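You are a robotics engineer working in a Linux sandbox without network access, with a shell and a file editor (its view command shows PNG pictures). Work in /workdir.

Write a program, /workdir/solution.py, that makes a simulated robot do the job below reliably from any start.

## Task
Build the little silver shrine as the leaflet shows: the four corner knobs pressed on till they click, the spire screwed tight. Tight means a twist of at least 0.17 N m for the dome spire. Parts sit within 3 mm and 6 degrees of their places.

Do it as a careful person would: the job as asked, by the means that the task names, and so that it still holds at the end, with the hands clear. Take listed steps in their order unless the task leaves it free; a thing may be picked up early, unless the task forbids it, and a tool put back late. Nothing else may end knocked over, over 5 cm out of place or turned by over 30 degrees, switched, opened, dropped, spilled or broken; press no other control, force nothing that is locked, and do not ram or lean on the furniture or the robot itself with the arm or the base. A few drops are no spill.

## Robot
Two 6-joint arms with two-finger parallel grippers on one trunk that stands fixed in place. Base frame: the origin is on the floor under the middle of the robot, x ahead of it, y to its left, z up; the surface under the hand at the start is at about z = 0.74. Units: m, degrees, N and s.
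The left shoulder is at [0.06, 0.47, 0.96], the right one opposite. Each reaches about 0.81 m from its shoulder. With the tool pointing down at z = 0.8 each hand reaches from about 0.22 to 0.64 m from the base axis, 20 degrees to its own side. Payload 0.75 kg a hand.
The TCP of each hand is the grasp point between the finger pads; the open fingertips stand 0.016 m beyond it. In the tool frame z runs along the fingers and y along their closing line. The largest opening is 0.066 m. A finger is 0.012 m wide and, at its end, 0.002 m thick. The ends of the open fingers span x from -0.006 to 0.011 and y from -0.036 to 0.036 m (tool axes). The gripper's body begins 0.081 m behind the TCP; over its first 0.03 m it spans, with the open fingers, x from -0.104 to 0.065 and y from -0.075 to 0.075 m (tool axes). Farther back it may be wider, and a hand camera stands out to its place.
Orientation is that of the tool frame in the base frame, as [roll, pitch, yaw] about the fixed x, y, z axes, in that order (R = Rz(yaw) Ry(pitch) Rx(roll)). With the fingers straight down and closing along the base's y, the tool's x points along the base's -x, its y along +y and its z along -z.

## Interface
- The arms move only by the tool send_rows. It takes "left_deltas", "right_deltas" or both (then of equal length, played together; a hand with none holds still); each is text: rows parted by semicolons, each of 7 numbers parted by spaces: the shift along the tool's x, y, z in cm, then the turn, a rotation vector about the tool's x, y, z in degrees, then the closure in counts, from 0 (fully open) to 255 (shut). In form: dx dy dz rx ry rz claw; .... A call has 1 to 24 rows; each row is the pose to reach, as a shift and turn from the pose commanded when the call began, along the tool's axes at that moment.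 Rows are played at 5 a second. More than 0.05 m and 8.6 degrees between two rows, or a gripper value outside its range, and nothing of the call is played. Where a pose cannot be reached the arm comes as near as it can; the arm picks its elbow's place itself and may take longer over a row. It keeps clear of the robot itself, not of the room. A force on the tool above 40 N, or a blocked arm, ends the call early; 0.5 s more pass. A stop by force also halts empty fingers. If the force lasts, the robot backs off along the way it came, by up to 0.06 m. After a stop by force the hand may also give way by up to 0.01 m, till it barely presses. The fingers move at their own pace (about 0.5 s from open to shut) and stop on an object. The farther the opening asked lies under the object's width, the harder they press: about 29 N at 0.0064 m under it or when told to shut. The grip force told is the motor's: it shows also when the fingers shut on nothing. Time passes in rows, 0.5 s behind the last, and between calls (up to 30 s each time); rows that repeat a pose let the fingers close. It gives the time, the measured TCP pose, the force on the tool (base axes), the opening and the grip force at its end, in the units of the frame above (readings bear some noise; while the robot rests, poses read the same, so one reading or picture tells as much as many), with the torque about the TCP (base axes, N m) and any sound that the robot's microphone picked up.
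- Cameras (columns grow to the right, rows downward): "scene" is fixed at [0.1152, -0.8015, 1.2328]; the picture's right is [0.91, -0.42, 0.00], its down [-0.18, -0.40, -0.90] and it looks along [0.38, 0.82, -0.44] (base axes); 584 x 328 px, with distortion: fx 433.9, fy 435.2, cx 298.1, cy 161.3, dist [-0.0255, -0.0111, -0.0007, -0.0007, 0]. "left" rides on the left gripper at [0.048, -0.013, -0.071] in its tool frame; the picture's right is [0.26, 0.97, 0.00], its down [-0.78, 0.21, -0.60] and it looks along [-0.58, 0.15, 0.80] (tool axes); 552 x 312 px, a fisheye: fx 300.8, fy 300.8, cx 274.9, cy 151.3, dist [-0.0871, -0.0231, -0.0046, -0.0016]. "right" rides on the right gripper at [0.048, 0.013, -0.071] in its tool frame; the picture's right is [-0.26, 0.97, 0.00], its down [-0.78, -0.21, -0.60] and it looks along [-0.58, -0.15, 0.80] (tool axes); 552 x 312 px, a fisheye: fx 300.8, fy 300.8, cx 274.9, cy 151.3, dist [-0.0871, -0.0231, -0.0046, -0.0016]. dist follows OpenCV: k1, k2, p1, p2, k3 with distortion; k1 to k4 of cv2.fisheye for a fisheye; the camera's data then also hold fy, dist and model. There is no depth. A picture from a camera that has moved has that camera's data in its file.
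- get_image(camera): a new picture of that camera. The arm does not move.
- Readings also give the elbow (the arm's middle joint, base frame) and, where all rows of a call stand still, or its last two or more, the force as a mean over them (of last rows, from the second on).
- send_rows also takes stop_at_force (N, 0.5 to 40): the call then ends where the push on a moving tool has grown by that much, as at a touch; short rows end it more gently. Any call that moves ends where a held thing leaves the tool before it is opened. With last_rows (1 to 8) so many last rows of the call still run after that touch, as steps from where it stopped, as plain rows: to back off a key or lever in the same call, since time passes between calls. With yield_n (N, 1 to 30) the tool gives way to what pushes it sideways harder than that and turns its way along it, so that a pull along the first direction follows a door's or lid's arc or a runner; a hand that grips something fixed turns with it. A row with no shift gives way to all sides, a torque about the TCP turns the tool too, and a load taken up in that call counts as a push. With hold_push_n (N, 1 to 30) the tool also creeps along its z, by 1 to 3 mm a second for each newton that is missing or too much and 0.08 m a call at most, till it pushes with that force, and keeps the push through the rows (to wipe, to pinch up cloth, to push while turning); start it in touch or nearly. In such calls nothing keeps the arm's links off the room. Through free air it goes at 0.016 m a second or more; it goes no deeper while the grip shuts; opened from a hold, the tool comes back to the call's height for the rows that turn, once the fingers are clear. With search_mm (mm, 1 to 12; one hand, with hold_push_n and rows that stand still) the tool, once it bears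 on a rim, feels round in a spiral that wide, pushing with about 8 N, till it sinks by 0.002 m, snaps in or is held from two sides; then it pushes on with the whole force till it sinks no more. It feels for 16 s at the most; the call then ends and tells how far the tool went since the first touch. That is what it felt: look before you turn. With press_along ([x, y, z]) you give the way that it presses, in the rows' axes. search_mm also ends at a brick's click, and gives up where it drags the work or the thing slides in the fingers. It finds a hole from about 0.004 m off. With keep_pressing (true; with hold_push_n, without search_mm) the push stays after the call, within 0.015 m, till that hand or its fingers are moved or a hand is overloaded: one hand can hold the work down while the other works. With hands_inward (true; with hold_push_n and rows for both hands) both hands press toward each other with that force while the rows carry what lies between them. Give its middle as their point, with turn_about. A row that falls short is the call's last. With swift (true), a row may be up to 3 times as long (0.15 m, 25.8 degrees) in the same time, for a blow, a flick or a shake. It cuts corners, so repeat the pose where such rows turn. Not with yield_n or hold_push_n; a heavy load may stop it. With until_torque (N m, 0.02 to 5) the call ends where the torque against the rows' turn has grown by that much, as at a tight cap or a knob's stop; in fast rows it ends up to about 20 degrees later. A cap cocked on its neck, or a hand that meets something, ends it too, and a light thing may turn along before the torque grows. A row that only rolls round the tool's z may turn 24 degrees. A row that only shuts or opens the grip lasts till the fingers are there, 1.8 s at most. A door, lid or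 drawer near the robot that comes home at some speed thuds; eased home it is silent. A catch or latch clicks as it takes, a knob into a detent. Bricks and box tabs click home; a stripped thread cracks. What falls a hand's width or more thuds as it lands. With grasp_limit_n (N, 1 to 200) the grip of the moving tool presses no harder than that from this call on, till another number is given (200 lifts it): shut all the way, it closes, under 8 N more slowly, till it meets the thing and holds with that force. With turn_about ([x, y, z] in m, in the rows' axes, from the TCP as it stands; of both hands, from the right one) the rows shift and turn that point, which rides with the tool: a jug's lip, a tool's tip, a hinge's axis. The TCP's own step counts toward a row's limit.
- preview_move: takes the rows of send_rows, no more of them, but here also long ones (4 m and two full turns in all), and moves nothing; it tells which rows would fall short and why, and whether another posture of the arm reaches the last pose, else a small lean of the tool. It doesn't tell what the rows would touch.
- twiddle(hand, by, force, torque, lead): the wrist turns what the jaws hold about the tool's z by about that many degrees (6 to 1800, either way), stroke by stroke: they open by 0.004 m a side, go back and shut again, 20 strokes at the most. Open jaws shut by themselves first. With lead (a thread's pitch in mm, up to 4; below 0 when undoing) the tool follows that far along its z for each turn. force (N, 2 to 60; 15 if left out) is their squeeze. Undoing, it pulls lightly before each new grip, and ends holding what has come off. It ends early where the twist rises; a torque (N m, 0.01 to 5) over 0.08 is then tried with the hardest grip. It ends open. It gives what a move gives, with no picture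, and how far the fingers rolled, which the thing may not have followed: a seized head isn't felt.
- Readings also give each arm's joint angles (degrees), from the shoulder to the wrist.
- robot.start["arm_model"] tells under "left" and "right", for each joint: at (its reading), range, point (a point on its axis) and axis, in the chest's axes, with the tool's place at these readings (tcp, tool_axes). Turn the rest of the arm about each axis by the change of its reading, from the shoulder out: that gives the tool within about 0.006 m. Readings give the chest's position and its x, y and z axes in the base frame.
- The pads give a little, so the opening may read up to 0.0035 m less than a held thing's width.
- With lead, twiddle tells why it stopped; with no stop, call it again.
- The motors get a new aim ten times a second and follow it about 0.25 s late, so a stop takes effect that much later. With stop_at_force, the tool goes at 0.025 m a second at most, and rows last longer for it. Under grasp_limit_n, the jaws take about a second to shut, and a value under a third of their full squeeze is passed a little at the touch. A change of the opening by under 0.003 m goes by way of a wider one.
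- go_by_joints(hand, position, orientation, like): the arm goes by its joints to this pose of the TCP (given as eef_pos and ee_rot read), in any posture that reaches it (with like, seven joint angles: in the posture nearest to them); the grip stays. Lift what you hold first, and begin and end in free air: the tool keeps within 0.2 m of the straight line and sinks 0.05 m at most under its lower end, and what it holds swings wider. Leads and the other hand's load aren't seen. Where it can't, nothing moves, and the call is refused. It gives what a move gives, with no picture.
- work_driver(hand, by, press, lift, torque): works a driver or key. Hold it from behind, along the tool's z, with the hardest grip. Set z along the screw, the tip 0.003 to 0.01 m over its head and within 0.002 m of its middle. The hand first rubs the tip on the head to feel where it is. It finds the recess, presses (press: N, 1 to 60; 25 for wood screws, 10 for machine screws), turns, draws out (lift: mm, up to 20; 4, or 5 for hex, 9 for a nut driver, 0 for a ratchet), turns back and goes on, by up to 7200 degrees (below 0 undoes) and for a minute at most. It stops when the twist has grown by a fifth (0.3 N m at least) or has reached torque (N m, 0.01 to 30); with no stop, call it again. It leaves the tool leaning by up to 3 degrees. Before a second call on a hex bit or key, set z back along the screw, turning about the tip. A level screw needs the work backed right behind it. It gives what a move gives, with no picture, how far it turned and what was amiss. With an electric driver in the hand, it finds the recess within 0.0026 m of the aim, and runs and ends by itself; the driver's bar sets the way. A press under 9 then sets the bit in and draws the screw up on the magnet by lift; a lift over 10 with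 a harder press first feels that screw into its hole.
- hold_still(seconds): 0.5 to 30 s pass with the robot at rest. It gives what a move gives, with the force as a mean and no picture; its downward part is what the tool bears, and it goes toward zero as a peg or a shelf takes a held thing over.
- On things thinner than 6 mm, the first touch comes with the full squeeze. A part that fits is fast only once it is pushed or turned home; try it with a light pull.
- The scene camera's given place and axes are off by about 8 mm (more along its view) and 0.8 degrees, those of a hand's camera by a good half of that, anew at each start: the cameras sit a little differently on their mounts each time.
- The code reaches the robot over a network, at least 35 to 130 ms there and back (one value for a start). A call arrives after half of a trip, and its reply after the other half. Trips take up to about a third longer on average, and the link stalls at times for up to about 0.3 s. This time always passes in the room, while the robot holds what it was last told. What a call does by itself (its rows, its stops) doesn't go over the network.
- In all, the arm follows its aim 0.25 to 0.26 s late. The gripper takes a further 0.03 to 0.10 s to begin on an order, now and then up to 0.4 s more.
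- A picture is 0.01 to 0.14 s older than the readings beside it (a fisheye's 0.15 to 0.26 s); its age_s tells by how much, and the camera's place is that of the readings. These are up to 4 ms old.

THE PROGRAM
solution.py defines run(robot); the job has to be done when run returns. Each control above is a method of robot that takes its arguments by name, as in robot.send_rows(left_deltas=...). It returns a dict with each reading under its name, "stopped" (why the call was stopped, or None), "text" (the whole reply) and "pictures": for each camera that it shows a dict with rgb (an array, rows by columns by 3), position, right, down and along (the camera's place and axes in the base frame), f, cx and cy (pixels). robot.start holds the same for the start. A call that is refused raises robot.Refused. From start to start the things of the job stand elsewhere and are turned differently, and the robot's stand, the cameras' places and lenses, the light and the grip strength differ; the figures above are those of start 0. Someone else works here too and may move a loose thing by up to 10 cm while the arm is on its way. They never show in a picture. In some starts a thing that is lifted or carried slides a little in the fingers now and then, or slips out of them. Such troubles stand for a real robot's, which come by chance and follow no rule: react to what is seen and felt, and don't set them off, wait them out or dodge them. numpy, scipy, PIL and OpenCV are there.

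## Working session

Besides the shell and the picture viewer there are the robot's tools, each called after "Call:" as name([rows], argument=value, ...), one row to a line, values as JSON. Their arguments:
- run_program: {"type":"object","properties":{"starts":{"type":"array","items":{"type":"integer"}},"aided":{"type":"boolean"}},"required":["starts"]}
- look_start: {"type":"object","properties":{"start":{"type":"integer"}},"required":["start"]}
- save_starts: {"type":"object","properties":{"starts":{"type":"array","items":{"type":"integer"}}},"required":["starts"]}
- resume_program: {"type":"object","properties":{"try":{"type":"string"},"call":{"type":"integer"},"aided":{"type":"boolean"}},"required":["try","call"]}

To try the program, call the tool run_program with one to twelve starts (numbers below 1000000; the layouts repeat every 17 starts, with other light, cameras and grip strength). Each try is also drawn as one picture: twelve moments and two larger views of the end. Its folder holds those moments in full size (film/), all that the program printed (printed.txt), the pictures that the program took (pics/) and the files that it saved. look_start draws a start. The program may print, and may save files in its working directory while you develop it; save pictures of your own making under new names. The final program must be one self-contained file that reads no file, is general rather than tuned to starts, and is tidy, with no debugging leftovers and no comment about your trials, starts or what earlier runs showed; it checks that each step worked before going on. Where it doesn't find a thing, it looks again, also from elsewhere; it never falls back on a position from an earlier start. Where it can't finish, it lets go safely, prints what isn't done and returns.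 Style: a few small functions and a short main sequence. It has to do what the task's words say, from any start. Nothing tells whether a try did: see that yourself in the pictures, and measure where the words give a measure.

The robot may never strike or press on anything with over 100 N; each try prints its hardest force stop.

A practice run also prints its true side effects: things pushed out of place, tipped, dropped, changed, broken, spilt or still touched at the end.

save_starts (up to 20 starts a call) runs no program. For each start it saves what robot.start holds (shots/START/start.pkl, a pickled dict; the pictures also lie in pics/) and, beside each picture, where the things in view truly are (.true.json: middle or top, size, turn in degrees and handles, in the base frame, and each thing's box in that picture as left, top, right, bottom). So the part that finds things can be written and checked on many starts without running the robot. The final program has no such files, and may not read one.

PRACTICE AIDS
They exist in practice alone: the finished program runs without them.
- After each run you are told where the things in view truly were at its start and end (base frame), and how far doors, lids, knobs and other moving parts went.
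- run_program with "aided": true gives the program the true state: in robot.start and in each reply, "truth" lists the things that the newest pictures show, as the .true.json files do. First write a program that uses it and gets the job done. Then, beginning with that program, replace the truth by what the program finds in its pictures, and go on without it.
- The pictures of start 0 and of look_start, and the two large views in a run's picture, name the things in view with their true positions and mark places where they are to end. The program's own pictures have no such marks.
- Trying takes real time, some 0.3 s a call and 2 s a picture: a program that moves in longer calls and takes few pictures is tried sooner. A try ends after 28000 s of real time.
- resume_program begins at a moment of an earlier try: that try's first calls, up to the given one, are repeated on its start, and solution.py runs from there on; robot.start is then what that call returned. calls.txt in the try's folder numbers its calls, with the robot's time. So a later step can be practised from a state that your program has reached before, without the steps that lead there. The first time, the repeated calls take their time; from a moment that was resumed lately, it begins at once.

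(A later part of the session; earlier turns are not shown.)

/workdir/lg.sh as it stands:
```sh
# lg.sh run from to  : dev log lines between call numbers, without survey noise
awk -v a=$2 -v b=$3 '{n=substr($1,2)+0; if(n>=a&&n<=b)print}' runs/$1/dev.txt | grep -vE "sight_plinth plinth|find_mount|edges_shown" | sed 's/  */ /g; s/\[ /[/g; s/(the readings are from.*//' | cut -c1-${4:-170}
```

Call:
run_program(starts=[34,35,42,43,44,45,47,21,22], aided=true)

```text
start 34: the program ran to its end; ended at 1438 s after 909 calls; force stops 0; side effects: none; picture: runs/018_start34/film.png
truly, at the start (base frame, m): shrine plinth middle [0.388, -0.174, 0.771], turned 116.0 degrees; lotus seat middle [0.438, 0.074, 0.762], turned -141.0 degrees; arched panel middle [0.565, -0.29, 0.796], turned -90.0 degrees; side railing middle [0.58, -0.385, 0.775], turned -90.0 degrees; side railing middle [0.59, -0.035, 0.775], turned -90.0 degrees; shrine pillar middle [0.375, -0.29, 0.81], turned -90.0 degrees; shrine pillar middle [0.375, -0.35, 0.81], turned -90.0 degrees; shrine pillar middle [0.445, -0.29, 0.81], turned -90.0 degrees; shrine pillar middle [0.445, -0.35, 0.81], turned -90.0 degrees; shrine roof middle [0.577, 0.077, 0.787], turned -91.0 degrees; fluted dome middle [0.314, 0.109, 0.771], turned -149.0 degrees; corner knob middle [0.477, -0.357, 0.765], turned -80.0 degrees; corner knob middle [0.411, -0.315, 0.765], turned -46.0 degrees; corner knob middle [0.439, -0.383, 0.765], turned 126.0 degrees; corner knob middle [0.596, -0.282, 0.765], turned -18.0 degrees; dome spire middle [0.443, -0.042, 0.777], turned -155.0 degrees
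truly, at the end (base frame, m): shrine plinth middle [0.389, -0.174, 0.771], turned 116.0 degrees; lotus seat middle [0.384, -0.177, 0.786], turned -39.0 degrees; arched panel middle [0.345, -0.196, 0.82], turned -64.0 degrees; side railing middle [0.359, -0.133, 0.799], turned -154.0 degrees; side railing middle [0.403, -0.223, 0.799], turned 26.0 degrees; shrine pillar middle [0.393, -0.12, 0.834], turned 149.0 degrees; shrine pillar middle [0.369, -0.237, 0.834], turned -16.0 degrees; shrine pillar middle [0.327, -0.153, 0.834], turned -153.0 degrees; shrine pillar middle [0.435, -0.204, 0.834], turned 42.0 degrees; shrine roof middle [0.381, -0.179, 0.911], turned -63.0 degrees; fluted dome middle [0.382, -0.179, 0.915], turned -137.0 degrees; corner knob middle [0.393, -0.12, 0.895], turned -156.0 degrees; corner knob middle [0.369, -0.237, 0.895], turned 131.0 degrees; corner knob middle [0.435, -0.204, 0.895], turned -162.0 degrees; corner knob middle [0.327, -0.153, 0.895], turned -11.0 degrees; dome spire middle [0.381, -0.179, 0.959], turned 44.0 degrees
The shrine is built.
cpu 136 calls 909 t 1437.9

start 35: the program ran to its end; ended at 1397 s after 888 calls; force stops 0; side effects: none; picture: runs/018_start35/film.png
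truly, at the start (base frame, m): shrine plinth middle [0.398, -0.226, 0.771], turned 165.0 degrees; lotus seat middle [0.316, 0.069, 0.762], turned 178.0 degrees; arched panel middle [0.515, -0.34, 0.796], turned -90.0 degrees; side railing middle [0.53, -0.435, 0.775], turned -90.0 degrees; side railing middle [0.54, -0.085, 0.775], turned -90.0 degrees; shrine pillar middle [0.325, -0.34, 0.81], turned -90.0 degrees; shrine pillar middle [0.325, -0.4, 0.81], turned -90.0 degrees; shrine pillar middle [0.395, -0.34, 0.81], turned -90.0 degrees; shrine pillar middle [0.395, -0.4, 0.81], turned -90.0 degrees; shrine roof middle [0.521, 0.039, 0.787], turned 4.0 degrees; fluted dome middle [0.394, -0.023, 0.771], turned -32.0 degrees; corner knob middle [0.27, -0.171, 0.765], turned 171.0 degrees; corner knob middle [0.541, -0.304, 0.765], turned -85.0 degrees; corner knob middle [0.435, -0.428, 0.765], turned 27.0 degrees; corner knob middle [0.59, -0.16, 0.753], turned 54.0 degrees; dome spire middle [0.328, 0.165, 0.75], turned -167.0 degrees
truly, at the end (base frame, m): shrine plinth middle [0.398, -0.226, 0.771], turned 165.0 degrees; lotus seat middle [0.397, -0.231, 0.786], turned 163.0 degrees; arched panel middle [0.385, -0.274, 0.82], turned 165.0 degrees; side railing middle [0.347, -0.222, 0.799], turned 75.0 degrees; shrine pillar middle [0.36, -0.187, 0.834], turned -165.0 degrees; shrine pillar middle [0.451, -0.212, 0.834], turned 71.0 degrees; shrine pillar middle [0.34, -0.259, 0.834], turned -93.0 degrees; shrine pillar middle [0.432, -0.283, 0.834], turned 31.0 degrees; shrine roof middle [0.395, -0.235, 0.911], turned -16.0 degrees; fluted dome middle [0.395, -0.235, 0.915], turned -63.0 degrees; corner knob middle [0.36, -0.187, 0.895], turned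 1.0 degrees; corner knob middle [0.451, -0.212, 0.895], turned 79.0 degrees; corner knob middle [0.432, -0.283, 0.895], turned 147.0 degrees; corner knob middle [0.34, -0.259, 0.895], turned 56.0 degrees; dome spire middle [0.395, -0.235, 0.959], turned -58.0 degrees; green work board middle [0.415, -0.2, 0.753], turned -90.0 degrees
The shrine is built.
cpu 145 calls 888 t 1397.0

start 42: the program ran to its end; ended at 1269 s after 796 calls; force stops 0; side effects: none; picture: runs/018_start42/film.png
truly, at the start (base frame, m): shrine plinth middle [0.386, -0.15, 0.771], turned -90.0 degrees; lotus seat middle [0.5, -0.181, 0.762], turned -78.0 degrees; arched panel middle [0.515, -0.29, 0.796], turned -90.0 degrees; side railing middle [0.53, -0.385, 0.775], turned -90.0 degrees; side railing middle [0.54, -0.035, 0.775], turned -90.0 degrees; shrine pillar middle [0.325, -0.29, 0.81], turned -90.0 degrees; shrine pillar middle [0.325, -0.35, 0.81], turned -90.0 degrees; shrine pillar middle [0.395, -0.29, 0.81], turned -90.0 degrees; shrine pillar middle [0.395, -0.35, 0.81], turned -90.0 degrees; shrine roof middle [0.454, 0.062, 0.787], turned -4.0 degrees; fluted dome middle [0.265, 0.134, 0.771], turned -109.0 degrees; corner knob middle [0.486, -0.24, 0.765], turned -83.0 degrees; corner knob middle [0.57, -0.395, 0.765], turned 85.0 degrees; corner knob middle [0.573, -0.14, 0.765], turned 52.0 degrees; corner knob middle [0.266, -0.439, 0.765], turned -119.0 degrees; dome spire middle [0.572, 0.063, 0.777], turned 88.0 degrees
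truly, at the end (base frame, m): shrine plinth middle [0.386, -0.15, 0.771], turned -90.0 degrees; lotus seat middle [0.39, -0.15, 0.786], turned -108.0 degrees; arched panel middle [0.435, -0.15, 0.82], turned -90.0 degrees; side railing middle [0.395, -0.1, 0.799], turned 179.0 degrees; side railing middle [0.395, -0.2, 0.799], turned -179.0 degrees; shrine pillar middle [0.431, -0.197, 0.834], turned 0.0 degrees; shrine pillar middle [0.357, -0.103, 0.834], turned -168.0 degrees; shrine pillar middle [0.431, -0.103, 0.834], turned 134.0 degrees; shrine pillar middle [0.358, -0.197, 0.834], turned -61.0 degrees; shrine roof middle [0.393, -0.151, 0.911], turned -90.0 degrees; fluted dome middle [0.393, -0.151, 0.915], turned -100.0 degrees; corner knob middle [0.431, -0.197, 0.895], turned 84.0 degrees; corner knob middle [0.431, -0.103, 0.895], turned -111.0 degrees; corner knob middle [0.358, -0.197, 0.895], turned 28.0 degrees; corner knob middle [0.357, -0.103, 0.895], turned 178.0 degrees; dome spire middle [0.394, -0.151, 0.959], turned 46.0 degrees
The shrine is built.
cpu 122 calls 796 t 1269.0

start 43: the program ran to its end; ended at 1342 s after 835 calls; force stops 0; side effects: none; picture: runs/018_start43/film.png
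truly, at the start (base frame, m): shrine plinth middle [0.44, -0.087, 0.771], turned -169.0 degrees; lotus seat middle [0.378, 0.123, 0.762], turned 80.0 degrees; arched panel middle [0.515, -0.29, 0.796], turned -90.0 degrees; side railing middle [0.53, -0.385, 0.775], turned -90.0 degrees; side railing middle [0.54, -0.035, 0.775], turned -90.0 degrees; shrine pillar middle [0.325, -0.29, 0.81], turned -90.0 degrees; shrine pillar middle [0.325, -0.35, 0.81], turned -90.0 degrees; shrine pillar middle [0.395, -0.29, 0.81], turned -90.0 degrees; shrine pillar middle [0.395, -0.35, 0.81], turned -90.0 degrees; shrine roof middle [0.475, 0.085, 0.787], turned -90.0 degrees; fluted dome middle [0.29, 0.01, 0.771], turned 41.0 degrees; corner knob middle [0.446, -0.299, 0.765], turned 108.0 degrees; corner knob middle [0.287, -0.202, 0.765], turned 100.0 degrees; corner knob middle [0.31, -0.255, 0.765], turned -94.0 degrees; corner knob middle [0.358, -0.325, 0.765], turned -87.0 degrees; dome spire middle [0.274, -0.096, 0.777], turned -14.0 degrees
truly, at the end (base frame, m): shrine plinth middle [0.44, -0.087, 0.771], turned -169.0 degrees; lotus seat middle [0.441, -0.092, 0.786], turned -2.0 degrees; arched panel middle [0.449, -0.136, 0.82], turned -169.0 degrees; side railing middle [0.491, -0.087, 0.799], turned -79.0 degrees; side railing middle [0.392, -0.106, 0.799], turned 101.0 degrees; shrine pillar middle [0.402, -0.142, 0.834], turned -78.0 degrees; shrine pillar middle [0.388, -0.069, 0.834], turned -139.0 degrees; shrine pillar middle [0.495, -0.123, 0.834], turned 56.0 degrees; shrine roof middle [0.441, -0.097, 0.911], turned 11.0 degrees; fluted dome middle [0.44, -0.096, 0.915], turned -134.0 degrees; corner knob middle [0.481, -0.051, 0.895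], turned -13.0 degrees; corner knob middle [0.388, -0.069, 0.895], turned 4.0 degrees; corner knob middle [0.402, -0.142, 0.895], turned -162.0 degrees; corner knob middle [0.495, -0.123, 0.895], turned 74.0 degrees; dome spire middle [0.441, -0.097, 0.959], turned -135.0 degrees; blue work t-shirt middle [0.599, 0.29, 0.79]
The shrine is built.
cpu 133 calls 835 t 1341.7

start 44: the program ran to its end; ended at 1183 s after 739 calls; force stops 0; side effects: none; picture: runs/018_start44/film.png
truly, at the start (base frame, m): shrine plinth middle [0.349, -0.182, 0.771], turned 102.0 degrees; lotus seat middle [0.57, -0.203, 0.762], turned -160.0 degrees; arched panel middle [0.515, -0.29, 0.796], turned -90.0 degrees; side railing middle [0.53, -0.385, 0.775], turned -90.0 degrees; side railing middle [0.54, -0.035, 0.775], turned -90.0 degrees; shrine pillar middle [0.325, -0.29, 0.81], turned -90.0 degrees; shrine pillar middle [0.325, -0.35, 0.81], turned -90.0 degrees; shrine pillar middle [0.395, -0.29, 0.81], turned -90.0 degrees; shrine pillar middle [0.395, -0.35, 0.81], turned -90.0 degrees; shrine roof middle [0.356, 0.094, 0.787], turned -17.0 degrees; fluted dome middle [0.389, -0.028, 0.771], turned 169.0 degrees; corner knob middle [0.441, -0.437, 0.765], turned -117.0 degrees; corner knob middle [0.397, -0.406, 0.765], turned 102.0 degrees; corner knob middle [0.424, -0.51, 0.753], turned 178.0 degrees; dome spire middle [0.298, -0.065, 0.777], turned 69.0 degrees; green work board middle [0.415, -0.15, 0.753], turned -90.0 degrees
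truly, at the end (base frame, m): shrine plinth middle [0.349, -0.182, 0.771], turned 102.0 degrees; lotus seat middle [0.344, -0.183, 0.786], turned 121.0 degrees; arched panel middle [0.301, -0.192, 0.82], turned -78.0 degrees; side railing middle [0.33, -0.135, 0.799], turned -168.0 degrees; side railing middle [0.351, -0.233, 0.799], turned 12.0 degrees; shrine pillar middle [0.386, -0.223, 0.834], turned 11.0 degrees; shrine pillar middle [0.294, -0.146, 0.834], turned -154.0 degrees; shrine pillar middle [0.314, -0.238, 0.834], turned -78.0 degrees; shrine pillar middle [0.367, -0.131, 0.834], turned 160.0 degrees; shrine roof middle [0.34, -0.185, 0.911], turned -78.0 degrees; fluted dome middle [0.34, -0.186, 0.915], turned -177.0 degrees; corner knob middle [0.367, -0.131, 0.895], turned 120.0 degrees; corner knob middle [0.294, -0.146, 0.895], turned 68.0 degrees; corner knob middle [0.386, -0.223, 0.895], turned -35.0 degrees; corner knob middle [0.314, -0.238, 0.895], turned -162.0 degrees; dome spire middle [0.34, -0.185, 0.959], turned -5.0 degrees
Trouble: the corner knob is not where it was
The shrine is built.
cpu 138 calls 739 t 1183.3

start 45: the program ran to its end; ended at 1408 s after 868 calls; force stops 0; side effects: none; picture: runs/018_start45/film.png
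truly, at the start (base frame, m): shrine plinth middle [0.382, -0.146, 0.771], turned -173.0 degrees; lotus seat middle [0.402, -0.024, 0.762], turned 177.0 degrees; arched panel middle [0.515, -0.29, 0.796], turned -90.0 degrees; side railing middle [0.53, -0.385, 0.775], turned -90.0 degrees; side railing middle [0.54, -0.035, 0.775], turned -90.0 degrees; shrine pillar middle [0.325, -0.29, 0.81], turned -90.0 degrees; shrine pillar middle [0.325, -0.35, 0.81], turned -90.0 degrees; shrine pillar middle [0.395, -0.29, 0.81], turned -90.0 degrees; shrine pillar middle [0.395, -0.35, 0.81], turned -90.0 degrees; shrine roof middle [0.532, 0.079, 0.787], turned -3.0 degrees; fluted dome middle [0.279, 0.2, 0.759], turned -167.0 degrees; corner knob middle [0.456, -0.391, 0.765], turned -23.0 degrees; corner knob middle [0.467, -0.28, 0.765], turned -135.0 degrees; corner knob middle [0.272, -0.325, 0.765], turned -160.0 degrees; corner knob middle [0.292, -0.383, 0.765], turned -58.0 degrees; dome spire middle [0.26, -0.126, 0.777], turned 115.0 degrees
truly, at the end (base frame, m): shrine plinth middle [0.382, -0.146, 0.771], turned -173.0 degrees; lotus seat middle [0.382, -0.151, 0.786], turned -131.0 degrees; arched panel middle [0.388, -0.194, 0.82], turned -173.0 degrees; side railing middle [0.433, -0.149, 0.799], turned -83.0 degrees; side railing middle [0.334, -0.161, 0.799], turned 96.0 degrees; shrine pillar middle [0.426, -0.112, 0.834], turned 128.0 degrees; shrine pillar middle [0.341, -0.197, 0.834], turned -68.0 degrees; shrine pillar middle [0.332, -0.123, 0.834], turned -142.0 degrees; shrine pillar middle [0.435, -0.186, 0.834], turned 53.0 degrees; shrine roof middle [0.384, -0.153, 0.911], turned 7.0 degrees; fluted dome middle [0.384, -0.153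, 0.915], turned -144.0 degrees; corner knob middle [0.426, -0.112, 0.895], turned -154.0 degrees; corner knob middle [0.341, -0.197, 0.895], turned -65.0 degrees; corner knob middle [0.435, -0.186, 0.895], turned -10.0 degrees; corner knob middle [0.332, -0.123, 0.895], turned -94.0 degrees; dome spire middle [0.384, -0.153, 0.959], turned 68.0 degrees
The shrine is built.
cpu 256 calls 868 t 1407.7

start 47: the program ran to its end; ended at 1317 s after 847 calls; force stops 0; side effects: none; picture: runs/018_start47/film.png
truly, at the start (base frame, m): shrine plinth middle [0.421, -0.166, 0.771], turned 86.0 degrees; lotus seat middle [0.434, -0.02, 0.762], turned 162.0 degrees; arched panel middle [0.515, -0.29, 0.796], turned -90.0 degrees; side railing middle [0.53, -0.385, 0.775], turned -90.0 degrees; side railing middle [0.54, -0.035, 0.775], turned -90.0 degrees; shrine pillar middle [0.325, -0.29, 0.81], turned -90.0 degrees; shrine pillar middle [0.325, -0.35, 0.81], turned -90.0 degrees; shrine pillar middle [0.395, -0.29, 0.81], turned -90.0 degrees; shrine pillar middle [0.395, -0.35, 0.81], turned -90.0 degrees; shrine roof middle [0.475, 0.085, 0.787], turned -90.0 degrees; fluted dome middle [0.347, 0.195, 0.765], turned 174.0 degrees; corner knob middle [0.236, -0.442, 0.753], turned 114.0 degrees; corner knob middle [0.545, -0.211, 0.765], turned -84.0 degrees; corner knob middle [0.543, -0.262, 0.765], turned -162.0 degrees; corner knob middle [0.297, -0.387, 0.765], turned 38.0 degrees; dome spire middle [0.369, 0.097, 0.777], turned 25.0 degrees
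truly, at the end (base frame, m): shrine plinth middle [0.421, -0.166, 0.771], turned 86.0 degrees; lotus seat middle [0.416, -0.165, 0.786], turned 128.0 degrees; arched panel middle [0.372, -0.162, 0.82], turned -94.0 degrees; side railing middle [0.416, -0.115, 0.799], turned 176.0 degrees; side railing middle [0.409, -0.215, 0.799], turned -4.0 degrees; shrine pillar middle [0.379, -0.116, 0.834], turned 177.0 degrees; shrine pillar middle [0.372, -0.21, 0.834], turned -63.0 degrees; shrine pillar middle [0.453, -0.121, 0.834], turned 132.0 degrees; shrine pillar middle [0.446, -0.215, 0.834], turned 13.0 degrees; shrine roof middle [0.412, -0.166, 0.911], turned -93.0 degrees; fluted dome middle [0.413, -0.166, 0.915], turned 158.0 degrees; corner knob middle [0.372, -0.21, 0.895], turned 162.0 degrees; corner knob middle [0.446, -0.215, 0.895], turned 34.0 degrees; corner knob middle [0.379, -0.116, 0.895], turned 134.0 degrees; corner knob middle [0.453, -0.121, 0.895], turned -82.0 degrees; dome spire middle [0.412, -0.166, 0.959], turned -4.0 degrees
The shrine is built.
cpu 145 calls 847 t 1317.0

start 21: the program ran to its end; ended at 1267 s after 789 calls; force stops 0; side effects: none; picture: runs/018_start21/film.png
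truly, at the start (base frame, m): shrine plinth middle [0.452, -0.143, 0.771], turned -90.0 degrees; lotus seat middle [0.275, -0.176, 0.762], turned -151.0 degrees; arched panel middle [0.515, -0.34, 0.796], turned -90.0 degrees; side railing middle [0.53, -0.435, 0.775], turned -90.0 degrees; side railing middle [0.54, -0.085, 0.775], turned -90.0 degrees; shrine pillar middle [0.325, -0.34, 0.81], turned -90.0 degrees; shrine pillar middle [0.325, -0.4, 0.81], turned -90.0 degrees; shrine pillar middle [0.395, -0.34, 0.81], turned -90.0 degrees; shrine pillar middle [0.395, -0.4, 0.81], turned -90.0 degrees; shrine roof middle [0.475, 0.035, 0.787], turned -90.0 degrees; fluted dome middle [0.347, 0.072, 0.771], turned 117.0 degrees; corner knob middle [0.585, -0.42, 0.753], turned 41.0 degrees; corner knob middle [0.499, -0.27, 0.765], turned -44.0 degrees; corner knob middle [0.364, -0.539, 0.748], turned -180.0 degrees; corner knob middle [0.354, -0.201, 0.765], turned -71.0 degrees; dome spire middle [0.313, 0.14, 0.765], turned 103.0 degrees
truly, at the end (base frame, m): shrine plinth middle [0.43, -0.155, 0.771], turned -90.0 degrees; lotus seat middle [0.435, -0.155, 0.786], turned -120.0 degrees; arched panel middle [0.479, -0.155, 0.82], turned -90.0 degrees; side railing middle [0.439, -0.205, 0.799], turned 179.0 degrees; side railing middle [0.44, -0.105, 0.799], turned 180.0 degrees; shrine pillar middle [0.476, -0.202, 0.834], turned 0.0 degrees; shrine pillar middle [0.477, -0.108, 0.834], turned 151.0 degrees; shrine pillar middle [0.401, -0.202, 0.834], turned -61.0 degrees; shrine pillar middle [0.403, -0.108, 0.834], turned -150.0 degrees; shrine roof middle [0.44, -0.155, 0.911], turned -91.0 degrees; fluted dome middle [0.439, -0.154, 0.915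], turned -25.0 degrees; corner knob middle [0.403, -0.108, 0.895], turned -3.0 degrees; corner knob middle [0.477, -0.108, 0.895], turned -148.0 degrees; corner knob middle [0.401, -0.202, 0.895], turned -59.0 degrees; corner knob middle [0.476, -0.202, 0.895], turned 34.0 degrees; green work board middle [0.415, -0.2, 0.753], turned -90.0 degrees
The shrine is built.
cpu 134 calls 789 t 1266.5

start 22: the program ran to its end; ended at 1376 s after 835 calls; force stops 0; side effects: none; picture: runs/018_start22/film.png
truly, at the start (base frame, m): shrine plinth middle [0.391, -0.183, 0.771], turned 2.0 degrees; lotus seat middle [0.582, -0.179, 0.759], turned 178.0 degrees; arched panel middle [0.515, -0.29, 0.796], turned -90.0 degrees; side railing middle [0.53, -0.385, 0.775], turned -90.0 degrees; side railing middle [0.54, -0.035, 0.775], turned -90.0 degrees; shrine pillar middle [0.325, -0.29, 0.81], turned -90.0 degrees; shrine pillar middle [0.325, -0.35, 0.81], turned -90.0 degrees; shrine pillar middle [0.395, -0.29, 0.81], turned -90.0 degrees; shrine pillar middle [0.395, -0.35, 0.81], turned -90.0 degrees; shrine roof middle [0.344, 0.192, 0.784], turned -52.0 degrees; fluted dome middle [0.316, 0.034, 0.771], turned 170.0 degrees; corner knob middle [0.265, -0.318, 0.765], turned -105.0 degrees; corner knob middle [0.592, -0.349, 0.748], turned 110.0 degrees; corner knob middle [0.263, -0.235, 0.765], turned 2.0 degrees; corner knob middle [0.325, -0.483, 0.753], turned 19.0 degrees; dome spire middle [0.278, -0.083, 0.777], turned 40.0 degrees
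truly, at the end (base frame, m): shrine plinth middle [0.391, -0.183, 0.771], turned 2.0 degrees; lotus seat middle [0.391, -0.178, 0.786], turned -61.0 degrees; arched panel middle [0.39, -0.134, 0.82], turned -178.0 degrees; side railing middle [0.341, -0.176, 0.799], turned -88.0 degrees; side railing middle [0.441, -0.173, 0.799], turned -88.0 degrees; shrine pillar middle [0.439, -0.21, 0.834], turned 16.0 degrees; shrine pillar middle [0.345, -0.213, 0.834], turned -75.0 degrees; shrine pillar middle [0.437, -0.136, 0.834], turned 76.0 degrees; shrine pillar middle [0.343, -0.139, 0.834], turned -134.0 degrees; shrine roof middle [0.39, -0.175, 0.911], turned -178.0 degrees; fluted dome middle [0.39, -0.176, 0.915], turned 157.0 degrees; corner knob middle [0.437, -0.136, 0.895], turned -16.0 degrees; corner knob middle [0.345, -0.213, 0.895], turned 61.0 degrees; corner knob middle [0.343, -0.139, 0.895], turned 77.0 degrees; corner knob middle [0.439, -0.21, 0.895], turned -119.0 degrees; dome spire middle [0.39, -0.175, 0.959], turned 24.0 degrees
Trouble: no corner knob was found within reach
The shrine is built.
cpu 174 calls 835 t 1376.0
```

```bash
cd /workdir && cp -r src src_run018 && cat lg2.sh && for s in 34 35 42 43 44 45 47 21 22; do echo "--- $s"; grep -E "stand|regrip|!!|LET GO|sink False|STOCK|pop|thud|crack|left the|slipp|blocked" runs/018_start$s/dev.txt | cut -c1-200; done
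```

```text
# lg2.sh run from to : like lg.sh but only first+best in-hand fit, and only the last touch of each peck
bash lg.sh $1 $2 $3 ${4:-140} | awk '{ if ($2=="fit_from" && $1==last) next; if ($2=="fit_from") last=$1; print }' | grep -vE " (slide|line_up) " | sed 's/corner //; s/side //; s/arched //'
--- 34
[56] STOCK t=116 cpu 59 16 board [ 308.5 -469.5  622.   169.5] easel [  0.17 722.3 ] [-377.    51.5]
[503]       # send_rows None ['heard: pop']
[589] == regrip corner knob
[604]       # send_rows None ['heard: pop, pop, snap']
[607] == regrip corner knob
[625] == regrip corner knob
[644] == regrip corner knob
[820]       # send_rows None ['heard: pop, pop, pop']
[827]       # send_rows None ['heard: pop']
[847] == regrip corner knob
[862] == regrip corner knob
[880] == regrip corner knob
[893] == regrip corner knob
--- 35
[52] STOCK t=102 cpu 57 16 board [ 262.  -514.5  575.5  120. ] easel [  0.02 656.59] [-432.5    3.5]
[751]       # send_rows None ['heard: pop, pop']
[758]       # send_rows None ['heard: pop, pop']
[820] == regrip corner knob
[833] == regrip corner knob
[851] == regrip corner knob
[867] == regrip corner knob
--- 42
[52] STOCK t=104 cpu 55 16 board [ 254.5 -468.   569.5  168. ] easel [  0.19 652.71] [-300.5  131. ]
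[498]       # send_rows None ['heard: pop']
[538] == regrip corner knob
[554] == regrip corner knob
[745]       # send_rows stopped in row 16 (right hand): the torque grew by the amount asked; the commanded pose is now the measured one ['heard: pop, pop']
[765] == regrip corner knob
[782] == regrip corner knob
--- 43
[52] STOCK t=104 cpu 56 16 board [ 259.  -463.5  577.   171. ] easel [ -0.07 637.26] [-417.5   17. ]
[673]       # send_rows None ['heard: pop']
[758] == regrip corner knob
[774]       # send_rows None ['heard: pop, pop']
[775] == regrip corner knob
[789] == regrip corner knob
[805] == regrip corner knob
[820] == regrip corner knob
--- 44
[54] STOCK t=106 cpu 56 16 board [ 256.  -468.   569.5  165. ] easel [ -0.03 646.28] [-371.    66.5]
[390] !! in see_loose Trouble('the corner knob is not where it was')
[390] LET GO
[433] STOCK t=694 cpu 12 16 board [ 254.5 -469.5  569.5  166.5] easel [ -0.04 645.83] [-371.   68.]
--- 45
[97] STOCK t=216 cpu 142 16 board [ 253.  -469.5  568.   168. ] easel [  0.06 655.85] [-396.5   36.5]
[730]       # send_rows None ['heard: pop']
[794] == regrip corner knob
[814] == regrip corner knob
[835] == regrip corner knob
[851] == regrip corner knob
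--- 47
[49] STOCK t=92 cpu 54 16 board [ 259.  -463.5  574.   169.5] easel [  0.04 633.93] [-432.5    5. ]
[714]       # send_rows None ['heard: pop']
[733]       # send_rows None ['heard: pop']
[776] == regrip corner knob
[794] == regrip corner knob
[816] == regrip corner knob
[834] == regrip corner knob
--- 21
[49] STOCK t=94 cpu 55 16 board [ 262.  -514.5  578.5  117. ] easel [  0.01 651.64] [-456.5  -19. ]
--- 22
[50] STOCK t=97 cpu 53 16 board [ 260.5 -469.5  575.5  163.5] easel [  0.21 676.87] [-297.5  135.5]
[536] !! in next_move Trouble('no corner knob was found within reach')
[536] LET GO
[579] STOCK t=926 cpu 11 16 board [ 259.  -469.5  574.   165. ] easel [  0.2 675.7] [-297.5  132.5]
```

View /workdir/runs/018_start21/film.png

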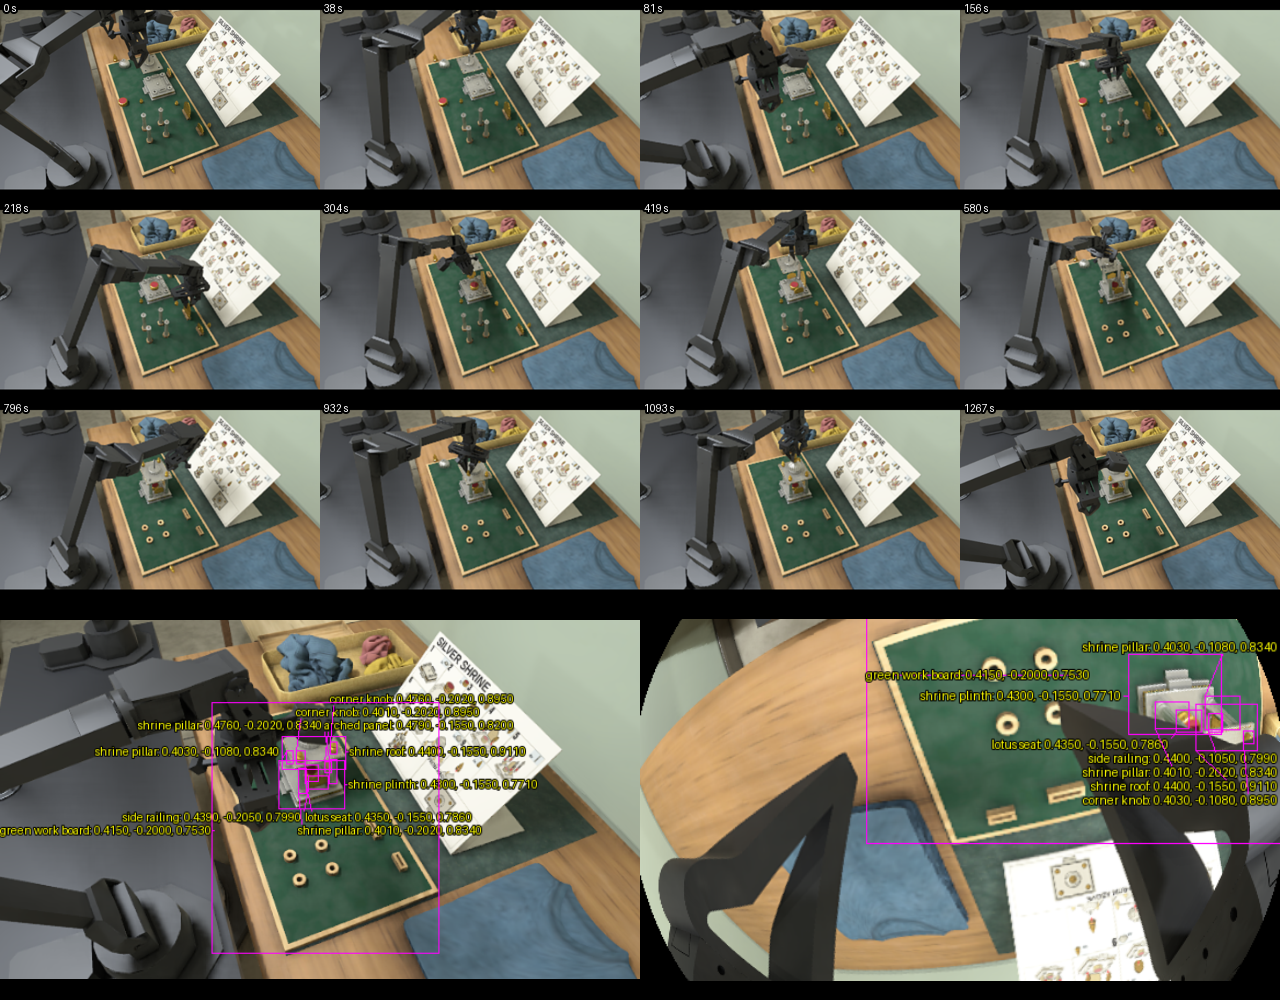

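```bash
cd /workdir && cat lg.sh; for s in 34 35 42; do echo "--- $s"; awk '/== screw/{f=1} f' runs/018_start$s/dev.txt | grep -E "roll|#|shut|centre_on|regrip" | cut -c1-190 | head -60; done
```

```text
# lg.sh run from to  : dev log lines between call numbers, without survey noise
awk -v a=$2 -v b=$3 '{n=substr($1,2)+0; if(n>=a&&n<=b)print}' runs/$1/dev.txt | grep -vE "sight_plinth plinth|find_mount|edges_shown" | sed 's/  */ /g; s/\[ /[/g; s/(the readings are from.*//' | cut -c1-${4:-170}
--- 34
[758]   roll 87.6 [ 383.72 -178.52  977.87] [3.7 3.2 0.8] [-0.15  0.07 -0.01] open 41.3 {}
[760]     centre_on_spire spire 0.85 1.00 [-0.19 -0.91 -0.71  0.14  0.22 -0.04]
[761]   roll -87.5 [ 384.02 -178.92  978.18] [-0.5 -0.1 -2.6] [ 0.17 -0.19  0.01] open 41.3 {}
[763]     centre_on_spire spire 0.82 1.00 [-1.41  1.15 -0.75 -0.16 -0.34  0.01]
[776]   shut 23.7 [ 1.61 -2.42 -1.11 -0.74  1.32  0.81] [ 1.1  0.7 -0.5]
[778]   roll 87.1 [ 381.81 -177.79  956.37] [-2.9  1.2  3.9] [ 0.16 -0.03  0.03] open 23.6 {'until_torque': 0.08}
[781]   roll -87.6 [ 385.03 -180.79  956.41] [1.2 2.1 0.8] [-0.06 -0.04 -0.01] open 40.7 {}
[785]   roll 87.4 [ 382.7  -176.89  955.87] [-4.9 -0.1  4.5] [ 0.46 -0.48  0.04] open 23.0 {'until_torque': 0.08}
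[788]   roll -87.7 [ 384.92 -180.59  956.1 ] [2.9 2.5 0.5] [-0.09  0.14 -0.01] open 41.1 {}
[792]   roll 87.3 [ 382.6  -177.9   955.37] [-1.5  2.4  4.7] [ 0.2  -0.06  0.02] open 23.6 {'until_torque': 0.08}
[795]   roll -87.8 [ 385.22 -180.79  955.51] [2.8 2.4 0.4] [ 0.   -0.1   0.03] open 40.7 {}
[799]   roll 87.1 [ 382.1  -177.9   954.67] [-3.9  1.   1.3] [ 0.3  -0.14  0.03] open 23.2 {'until_torque': 0.08}
[802]   roll -87.8 [ 384.92 -180.8   954.3 ] [-0.8 -1.2 -2.2] [ 0.09 -0.21 -0.01] open 41.3 {}
[806]   roll 87.5 [ 382.7  -178.1   953.58] [-0.9  2.5  5.2] [ 0.18 -0.04  0.03] open 23.2 {'until_torque': 0.08}
[809]   roll -87.9 [ 385.01 -180.9   953.7 ] [-0.5 -0.6 -1.9] [ 0.14 -0.15 -0.04] open 40.8 {}
[813]   roll 87.3 [ 382.4  -177.8   953.36] [-1.9  1.3  4.3] [ 0.19 -0.09  0.05] open 23.0 {'until_torque': 0.08}
[816]   roll -87.6 [ 385.62 -181.4   953.3 ] [ 0.2  0.3 -0.1] [ 0.05 -0.21  0.01] open 41.1 {}
[820]       # send_rows None ['heard: pop, pop, pop']
[820]   roll 87.3 [ 382.1  -178.11  953.16] [-2.6  0.4  3.8] [ 0.24 -0.07  0.02] open 22.9 {'until_torque': 0.08}
[823]   roll -87.4 [ 384.81 -181.11  953.19] [ 1.7  1.4 -0.4] [-0.05  0.15 -0.02] open 40.7 {}
[827]       # send_rows None ['heard: pop']
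[827]   roll 87.4 [ 383.4  -179.51  952.98] [-0.6  0.5  5.6] [0.2  0.   0.03] open 23.0 {'until_torque': 0.08}
[830]   roll -87.6 [ 385.01 -180.9   952.7 ] [2.  2.8 1.5] [-0.13  0.17  0.01] open 41.0 {}
[834]       # send_rows stopped in row 5 (right hand): the torque grew by the amount asked; the commanded pose is now the measured one []
[834]   roll -61.6 [ 384.71 -180.81  952.99] [2.1 1.7 4. ] [-0.08 -0.04 -0.1 ] open 22.9 {'until_torque': 0.08}
[838]   roll -87.2 [ 384.62 -180.39  953.21] [3.9 2.6 2.2] [-0.13  0.24 -0.05] open 41.2 {}
[842]       # send_rows stopped in row 7 (right hand): the torque grew by the amount asked; the commanded pose is now the measured one []
[842]   roll -71.6 [ 384.32 -180.8   953.01] [1.6 1.8 3.4] [-0.06 -0.11 -0.05] open 23.5 {'until_torque': 0.2}
[847] == regrip corner knob
[859]       # send_rows None ['heard: snap']
[859]   shut 15.0 [ 1.13  0.41  1.69 -0.44  0.57  0.18] [-1.2 -0.5 -0.2]
[862] == regrip corner knob
[876]   shut 14.7 [ 1.9   0.24 -0.39 -0.78  0.48 -0.13] [2.2 2.1 1.2]
[877]       # send_rows None ['heard: snap']
[880] == regrip corner knob
[890]       # send_rows None ['heard: snap']
[890]   shut 14.4 [ 1.05  1.03  1.56 -0.53  0.28 -0.19] [-1.7 -1.7  0.1]
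[893] == regrip corner knob
[904]   shut 14.3 [-0.56 -0.16 -1.12 -1.09  0.95 -0.11] [0.3 2.2 0.3]
[905]       # send_rows None ['heard: snap']
--- 35
[730]   roll 88.5 [ 399.01 -232.21  981.28] [-5.2 -3.  -3. ] [ 0.1  -0.17 -0.02] open 40.7 {}
[732]     centre_on_spire spire 0.71 1.00 [ 0.51 -0.47 -0.86  0.01  0.13 -0.  ]
[733]   roll -87.2 [ 399.21 -231.91  981.78] [-1.4 -0.3 -0.3] [ 0.09 -0.08 -0.01] open 40.7 {}
[735]     centre_on_spire spire 0.80 1.00 [-0.29  1.64 -0.11 -0.3   0.16  0.02]
[749]   shut 24.0 [-1.77  1.7  -1.81 -1.48  1.29 -1.83] [2.3 0.8 0. ]
[751]       # send_rows None ['heard: pop, pop']
[751]   roll 87.7 [ 400.42 -231.99  955.26] [ 3.  -1.4  5.9] [0.02 0.04 0.05] open 24.0 {'until_torque': 0.08}
[754]   roll -86.9 [ 398.71 -229.97  955.56] [3.3 2.1 0.3] [ 0.01  0.09 -0.04] open 40.9 {}
[758]       # send_rows None ['heard: pop, pop']
[758]   roll 88.0 [ 400.24 -230.99  955.78] [-1.  -2.8  3.6] [ 0.18 -0.1   0.02] open 23.9 {'until_torque': 0.08}
[761]   roll -86.7 [ 398.81 -229.67  955.88] [6.3 3.4 1. ] [-0.02  0.12  0.  ] open 41.1 {}
[765]   roll 88.0 [ 399.33 -231.38  955.97] [-3.6 -3.7  0.2] [ 0.27 -0.23  0.03] open 24.0 {'until_torque': 0.08}
[768]   roll -86.8 [ 398.21 -229.87  956.57] [ 1.8  0.8 -1. ] [ 0.04  0.04 -0.03] open 41.0 {}
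[772]   roll 88.1 [ 399.82 -230.98  956.47] [-0.4 -1.7  5.6] [ 0.06 -0.03  0.04] open 23.0 {'until_torque': 0.08}
[775]   roll -87.0 [ 398.62 -229.37  956.7 ] [3.7 2.7 1.5] [-0.08  0.12  0.03] open 41.3 {}
[779]   roll 87.9 [ 399.02 -230.57  956.38] [3.2 1.6 5.4] [-0.04  0.09  0.07] open 23.5 {'until_torque': 0.08}
[782]   roll -87.2 [ 398.01 -229.96  956.78] [1.3 1.3 0. ] [ 0.    0.   -0.03] open 41.4 {}
[786]   roll 87.7 [ 399.53 -230.68  956.7 ] [-0.9 -0.9  5.8] [0.05 0.02 0.04] open 23.6 {'until_torque': 0.08}
[789]   roll -87.3 [ 398.92 -229.87  957.  ] [ 2.7  3.1 -1.5] [ 0.09 -0.14  0.  ] open 41.0 {}
[793]   roll 88.1 [ 398.42 -230.57  957.2 ] [-4.  -3.2  1.7] [-0.02  0.    0.06] open 24.3 {'until_torque': 0.08}
[796]   roll -87.1 [ 398.52 -229.96  958.1 ] [ 1.6  0.3 -0.7] [ 0.08 -0.03 -0.08] open 41.1 {}
[800]   roll 87.8 [ 399.63 -231.17  958.  ] [3.  1.3 7.3] [-0.1   0.19  0.06] open 24.4 {'until_torque': 0.08}
[803]   roll -87.0 [ 398.64 -230.37  958.11] [4.3 3.5 0.5] [-0.01  0.04 -0.02] open 41.0 {}
[807]       # send_rows stopped in row 13 (right hand): the torque grew by the amount asked; the commanded pose is now the measured one []
[807]   roll 6.5 [ 399.03 -230.37  958.42] [-1.1  0.5 -0.5] [ 0.   -0.12  0.01] open 23.6 {'until_torque': 0.08}
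[811]   roll -87.4 [ 398.74 -230.87  958.72] [3.3 2.5 0.3] [-0.03  0.04 -0.02] open 40.4 {}
[815]       # send_rows stopped in row 9 (right hand): the torque grew by the amount asked; the commanded pose is now the measured one []
[815]   roll -66.3 [ 399.12 -230.39  955.08] [ 0.1 -0.4  0. ] [ 0.06 -0.07 -0.02] open 23.5 {'until_torque': 0.2}
[820] == regrip corner knob
[829]   shut 14.1 [ 0.11  0.44 -0.87 -0.61  0.77 -0.01] [-0.2  0.6 -0.5]
[830]       # send_rows None ['heard: snap']
[833] == regrip corner knob
[847]   shut 15.0 [-0.36 -0.33  1.4  -1.28  1.17 -0.05] [2.4 2.6 1. ]
[848]       # send_rows None ['heard: snap']
[851] == regrip corner knob
[863]   shut 14.7 [ 1.41 -0.01 -0.19 -1.24  0.91  0.1 ] [-1.5 -1.5 -0.3]
[864]       # send_rows None ['heard: snap']
[867] == regrip corner knob
[882]   shut 14.4 [ 3.09  0.66 -0.27 -0.42  0.12 -0.29] [-1.3 -0.4 -0.7]
[883]       # send_rows None ['heard: snap']
--- 42
[679]   roll 87.9 [ 394.31 -149.86  978.7 ] [4.6 3.8 3.4] [-0.09  0.14  0.  ] open 41.0 {}
[681]     centre_on_spire spire 0.73 1.00 [ 0.43 -1.16 -1.82  0.13 -0.11 -0.01]
[682]   roll -87.2 [ 392.71 -149.97  977.82] [-0.3  0.  -1.2] [ 0.13 -0.1  -0.01] open 41.0 {}
[684]     centre_on_spire spire 0.84 1.00 [-1.    1.24 -1.53 -0.2   0.11 -0.02]
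[694]   shut 23.9 [-1.04  1.87 -0.92 -0.77  0.45  0.26] [5.3 4.8 2.9]
[696]   roll 87.6 [ 393.51 -150.06  955.05] [ 1.8 -0.3  8.9] [-0.09  0.08  0.06] open 23.9 {'until_torque': 0.08}
[699]   roll -87.6 [ 391.62 -148.16  956.15] [2.6 2.4 0.5] [-0.02 -0.01  0.  ] open 40.8 {}
[703]   roll 87.6 [ 392.92 -149.07  955.05] [ 4.7  2.6 13.8] [-0.11  0.17  0.02] open 23.4 {'until_torque': 0.08}
[706]   roll -87.3 [ 390.72 -149.46  955.37] [-1.3 -1.7 -1.6] [ 0.05 -0.01  0.02] open 40.8 {}
[710]   roll 87.7 [ 392.21 -149.27  954.86] [3.9 1.9 9.2] [-0.04  0.19  0.02] open 23.8 {'until_torque': 0.08}
[713]   roll -87.2 [ 390.42 -148.57  955.17] [-0.9 -1.4 -1.2] [-0.06  0.02  0.  ] open 41.1 {}
[717]   roll 87.6 [ 392.61 -149.57  954.66] [ 4.5  1.9 11.5] [-0.1   0.12  0.07] open 23.3 {'until_torque': 0.08}
[720]   roll -87.3 [ 390.32 -148.77  955.17] [-2.3 -1.8 -3.1] [ 0.12 -0.09  0.04] open 41.1 {}
[724]   roll 87.7 [ 392.01 -149.07  954.66] [-4.  -5.   2.3] [ 0.3  -0.19  0.05] open 23.1 {'until_torque': 0.08}
[727]   roll -87.4 [ 390.41 -148.17  953.57] [0.5 1.8 0.1] [0.04 0.01 0.  ] open 40.9 {}
[731]   roll 87.2 [ 392.5  -149.17  952.76] [-0.4 -1.   6.5] [ 0.   -0.1   0.06] open 23.0 {'until_torque': 0.08}
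[734]   roll -87.4 [ 390.61 -147.98  951.77] [-1.2 -1.  -0.9] [ 0.1  -0.16 -0.02] open 40.8 {}
[738]   roll 87.8 [ 392.29 -149.58  950.98] [-2.7 -5.7  0.3] [ 0.29 -0.27  0.01] open 23.4 {'until_torque': 0.08}
[741]   roll -87.3 [ 390.99 -147.79  950.27] [5.8 5.3 0.6] [-0.08  0.14  0.03] open 41.2 {}
[745]       # send_rows stopped in row 16 (right hand): the torque grew by the amount asked; the commanded pose is now the measured one ['heard: pop, pop']
[745]   roll 26.8 [ 391.59 -149.19  949.78] [0.  1.  0.1] [-0.07  0.04 -0.06] open 23.4 {'until_torque': 0.08}
[749]   roll -87.4 [ 391.2  -148.39  950.28] [2.3 3.6 0.4] [-0.15  0.07  0.01] open 41.3 {}
[753]   roll -22.3 [ 392.29 -148.59  949.18] [ 3.8  3.7 15.9] [-0.23  0.14  0.13] open 23.2 {'until_torque': 0.2}
[756]   roll -87.2 [ 391.   -148.69  949.49] [1.3 1.4 0.5] [ 0.03 -0.06  0.  ] open 41.2 {}
[760]       # send_rows stopped in row 14 (right hand): the torque grew by the amount asked; the commanded pose is now the measured one []
[760]   roll -50.4 [ 391.   -148.79  949.19] [3.6 3.4 2.6] [-0.07  0.06 -0.09] open 23.5 {'until_torque': 0.2}
[765] == regrip corner knob
[778]   shut 14.4 [ 0.99 -0.86 -0.65 -1.16  1.1   0.07] [-1.5 -1.8  0.6]
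[779]       # send_rows None ['heard: snap']
[782] == regrip corner knob
[791]   shut 14.9 [-0.32  0.3  -0.9  -0.71  0.57 -0.23] [-2.  -1.  -0.4]
[792]       # send_rows None ['heard: snap']
```

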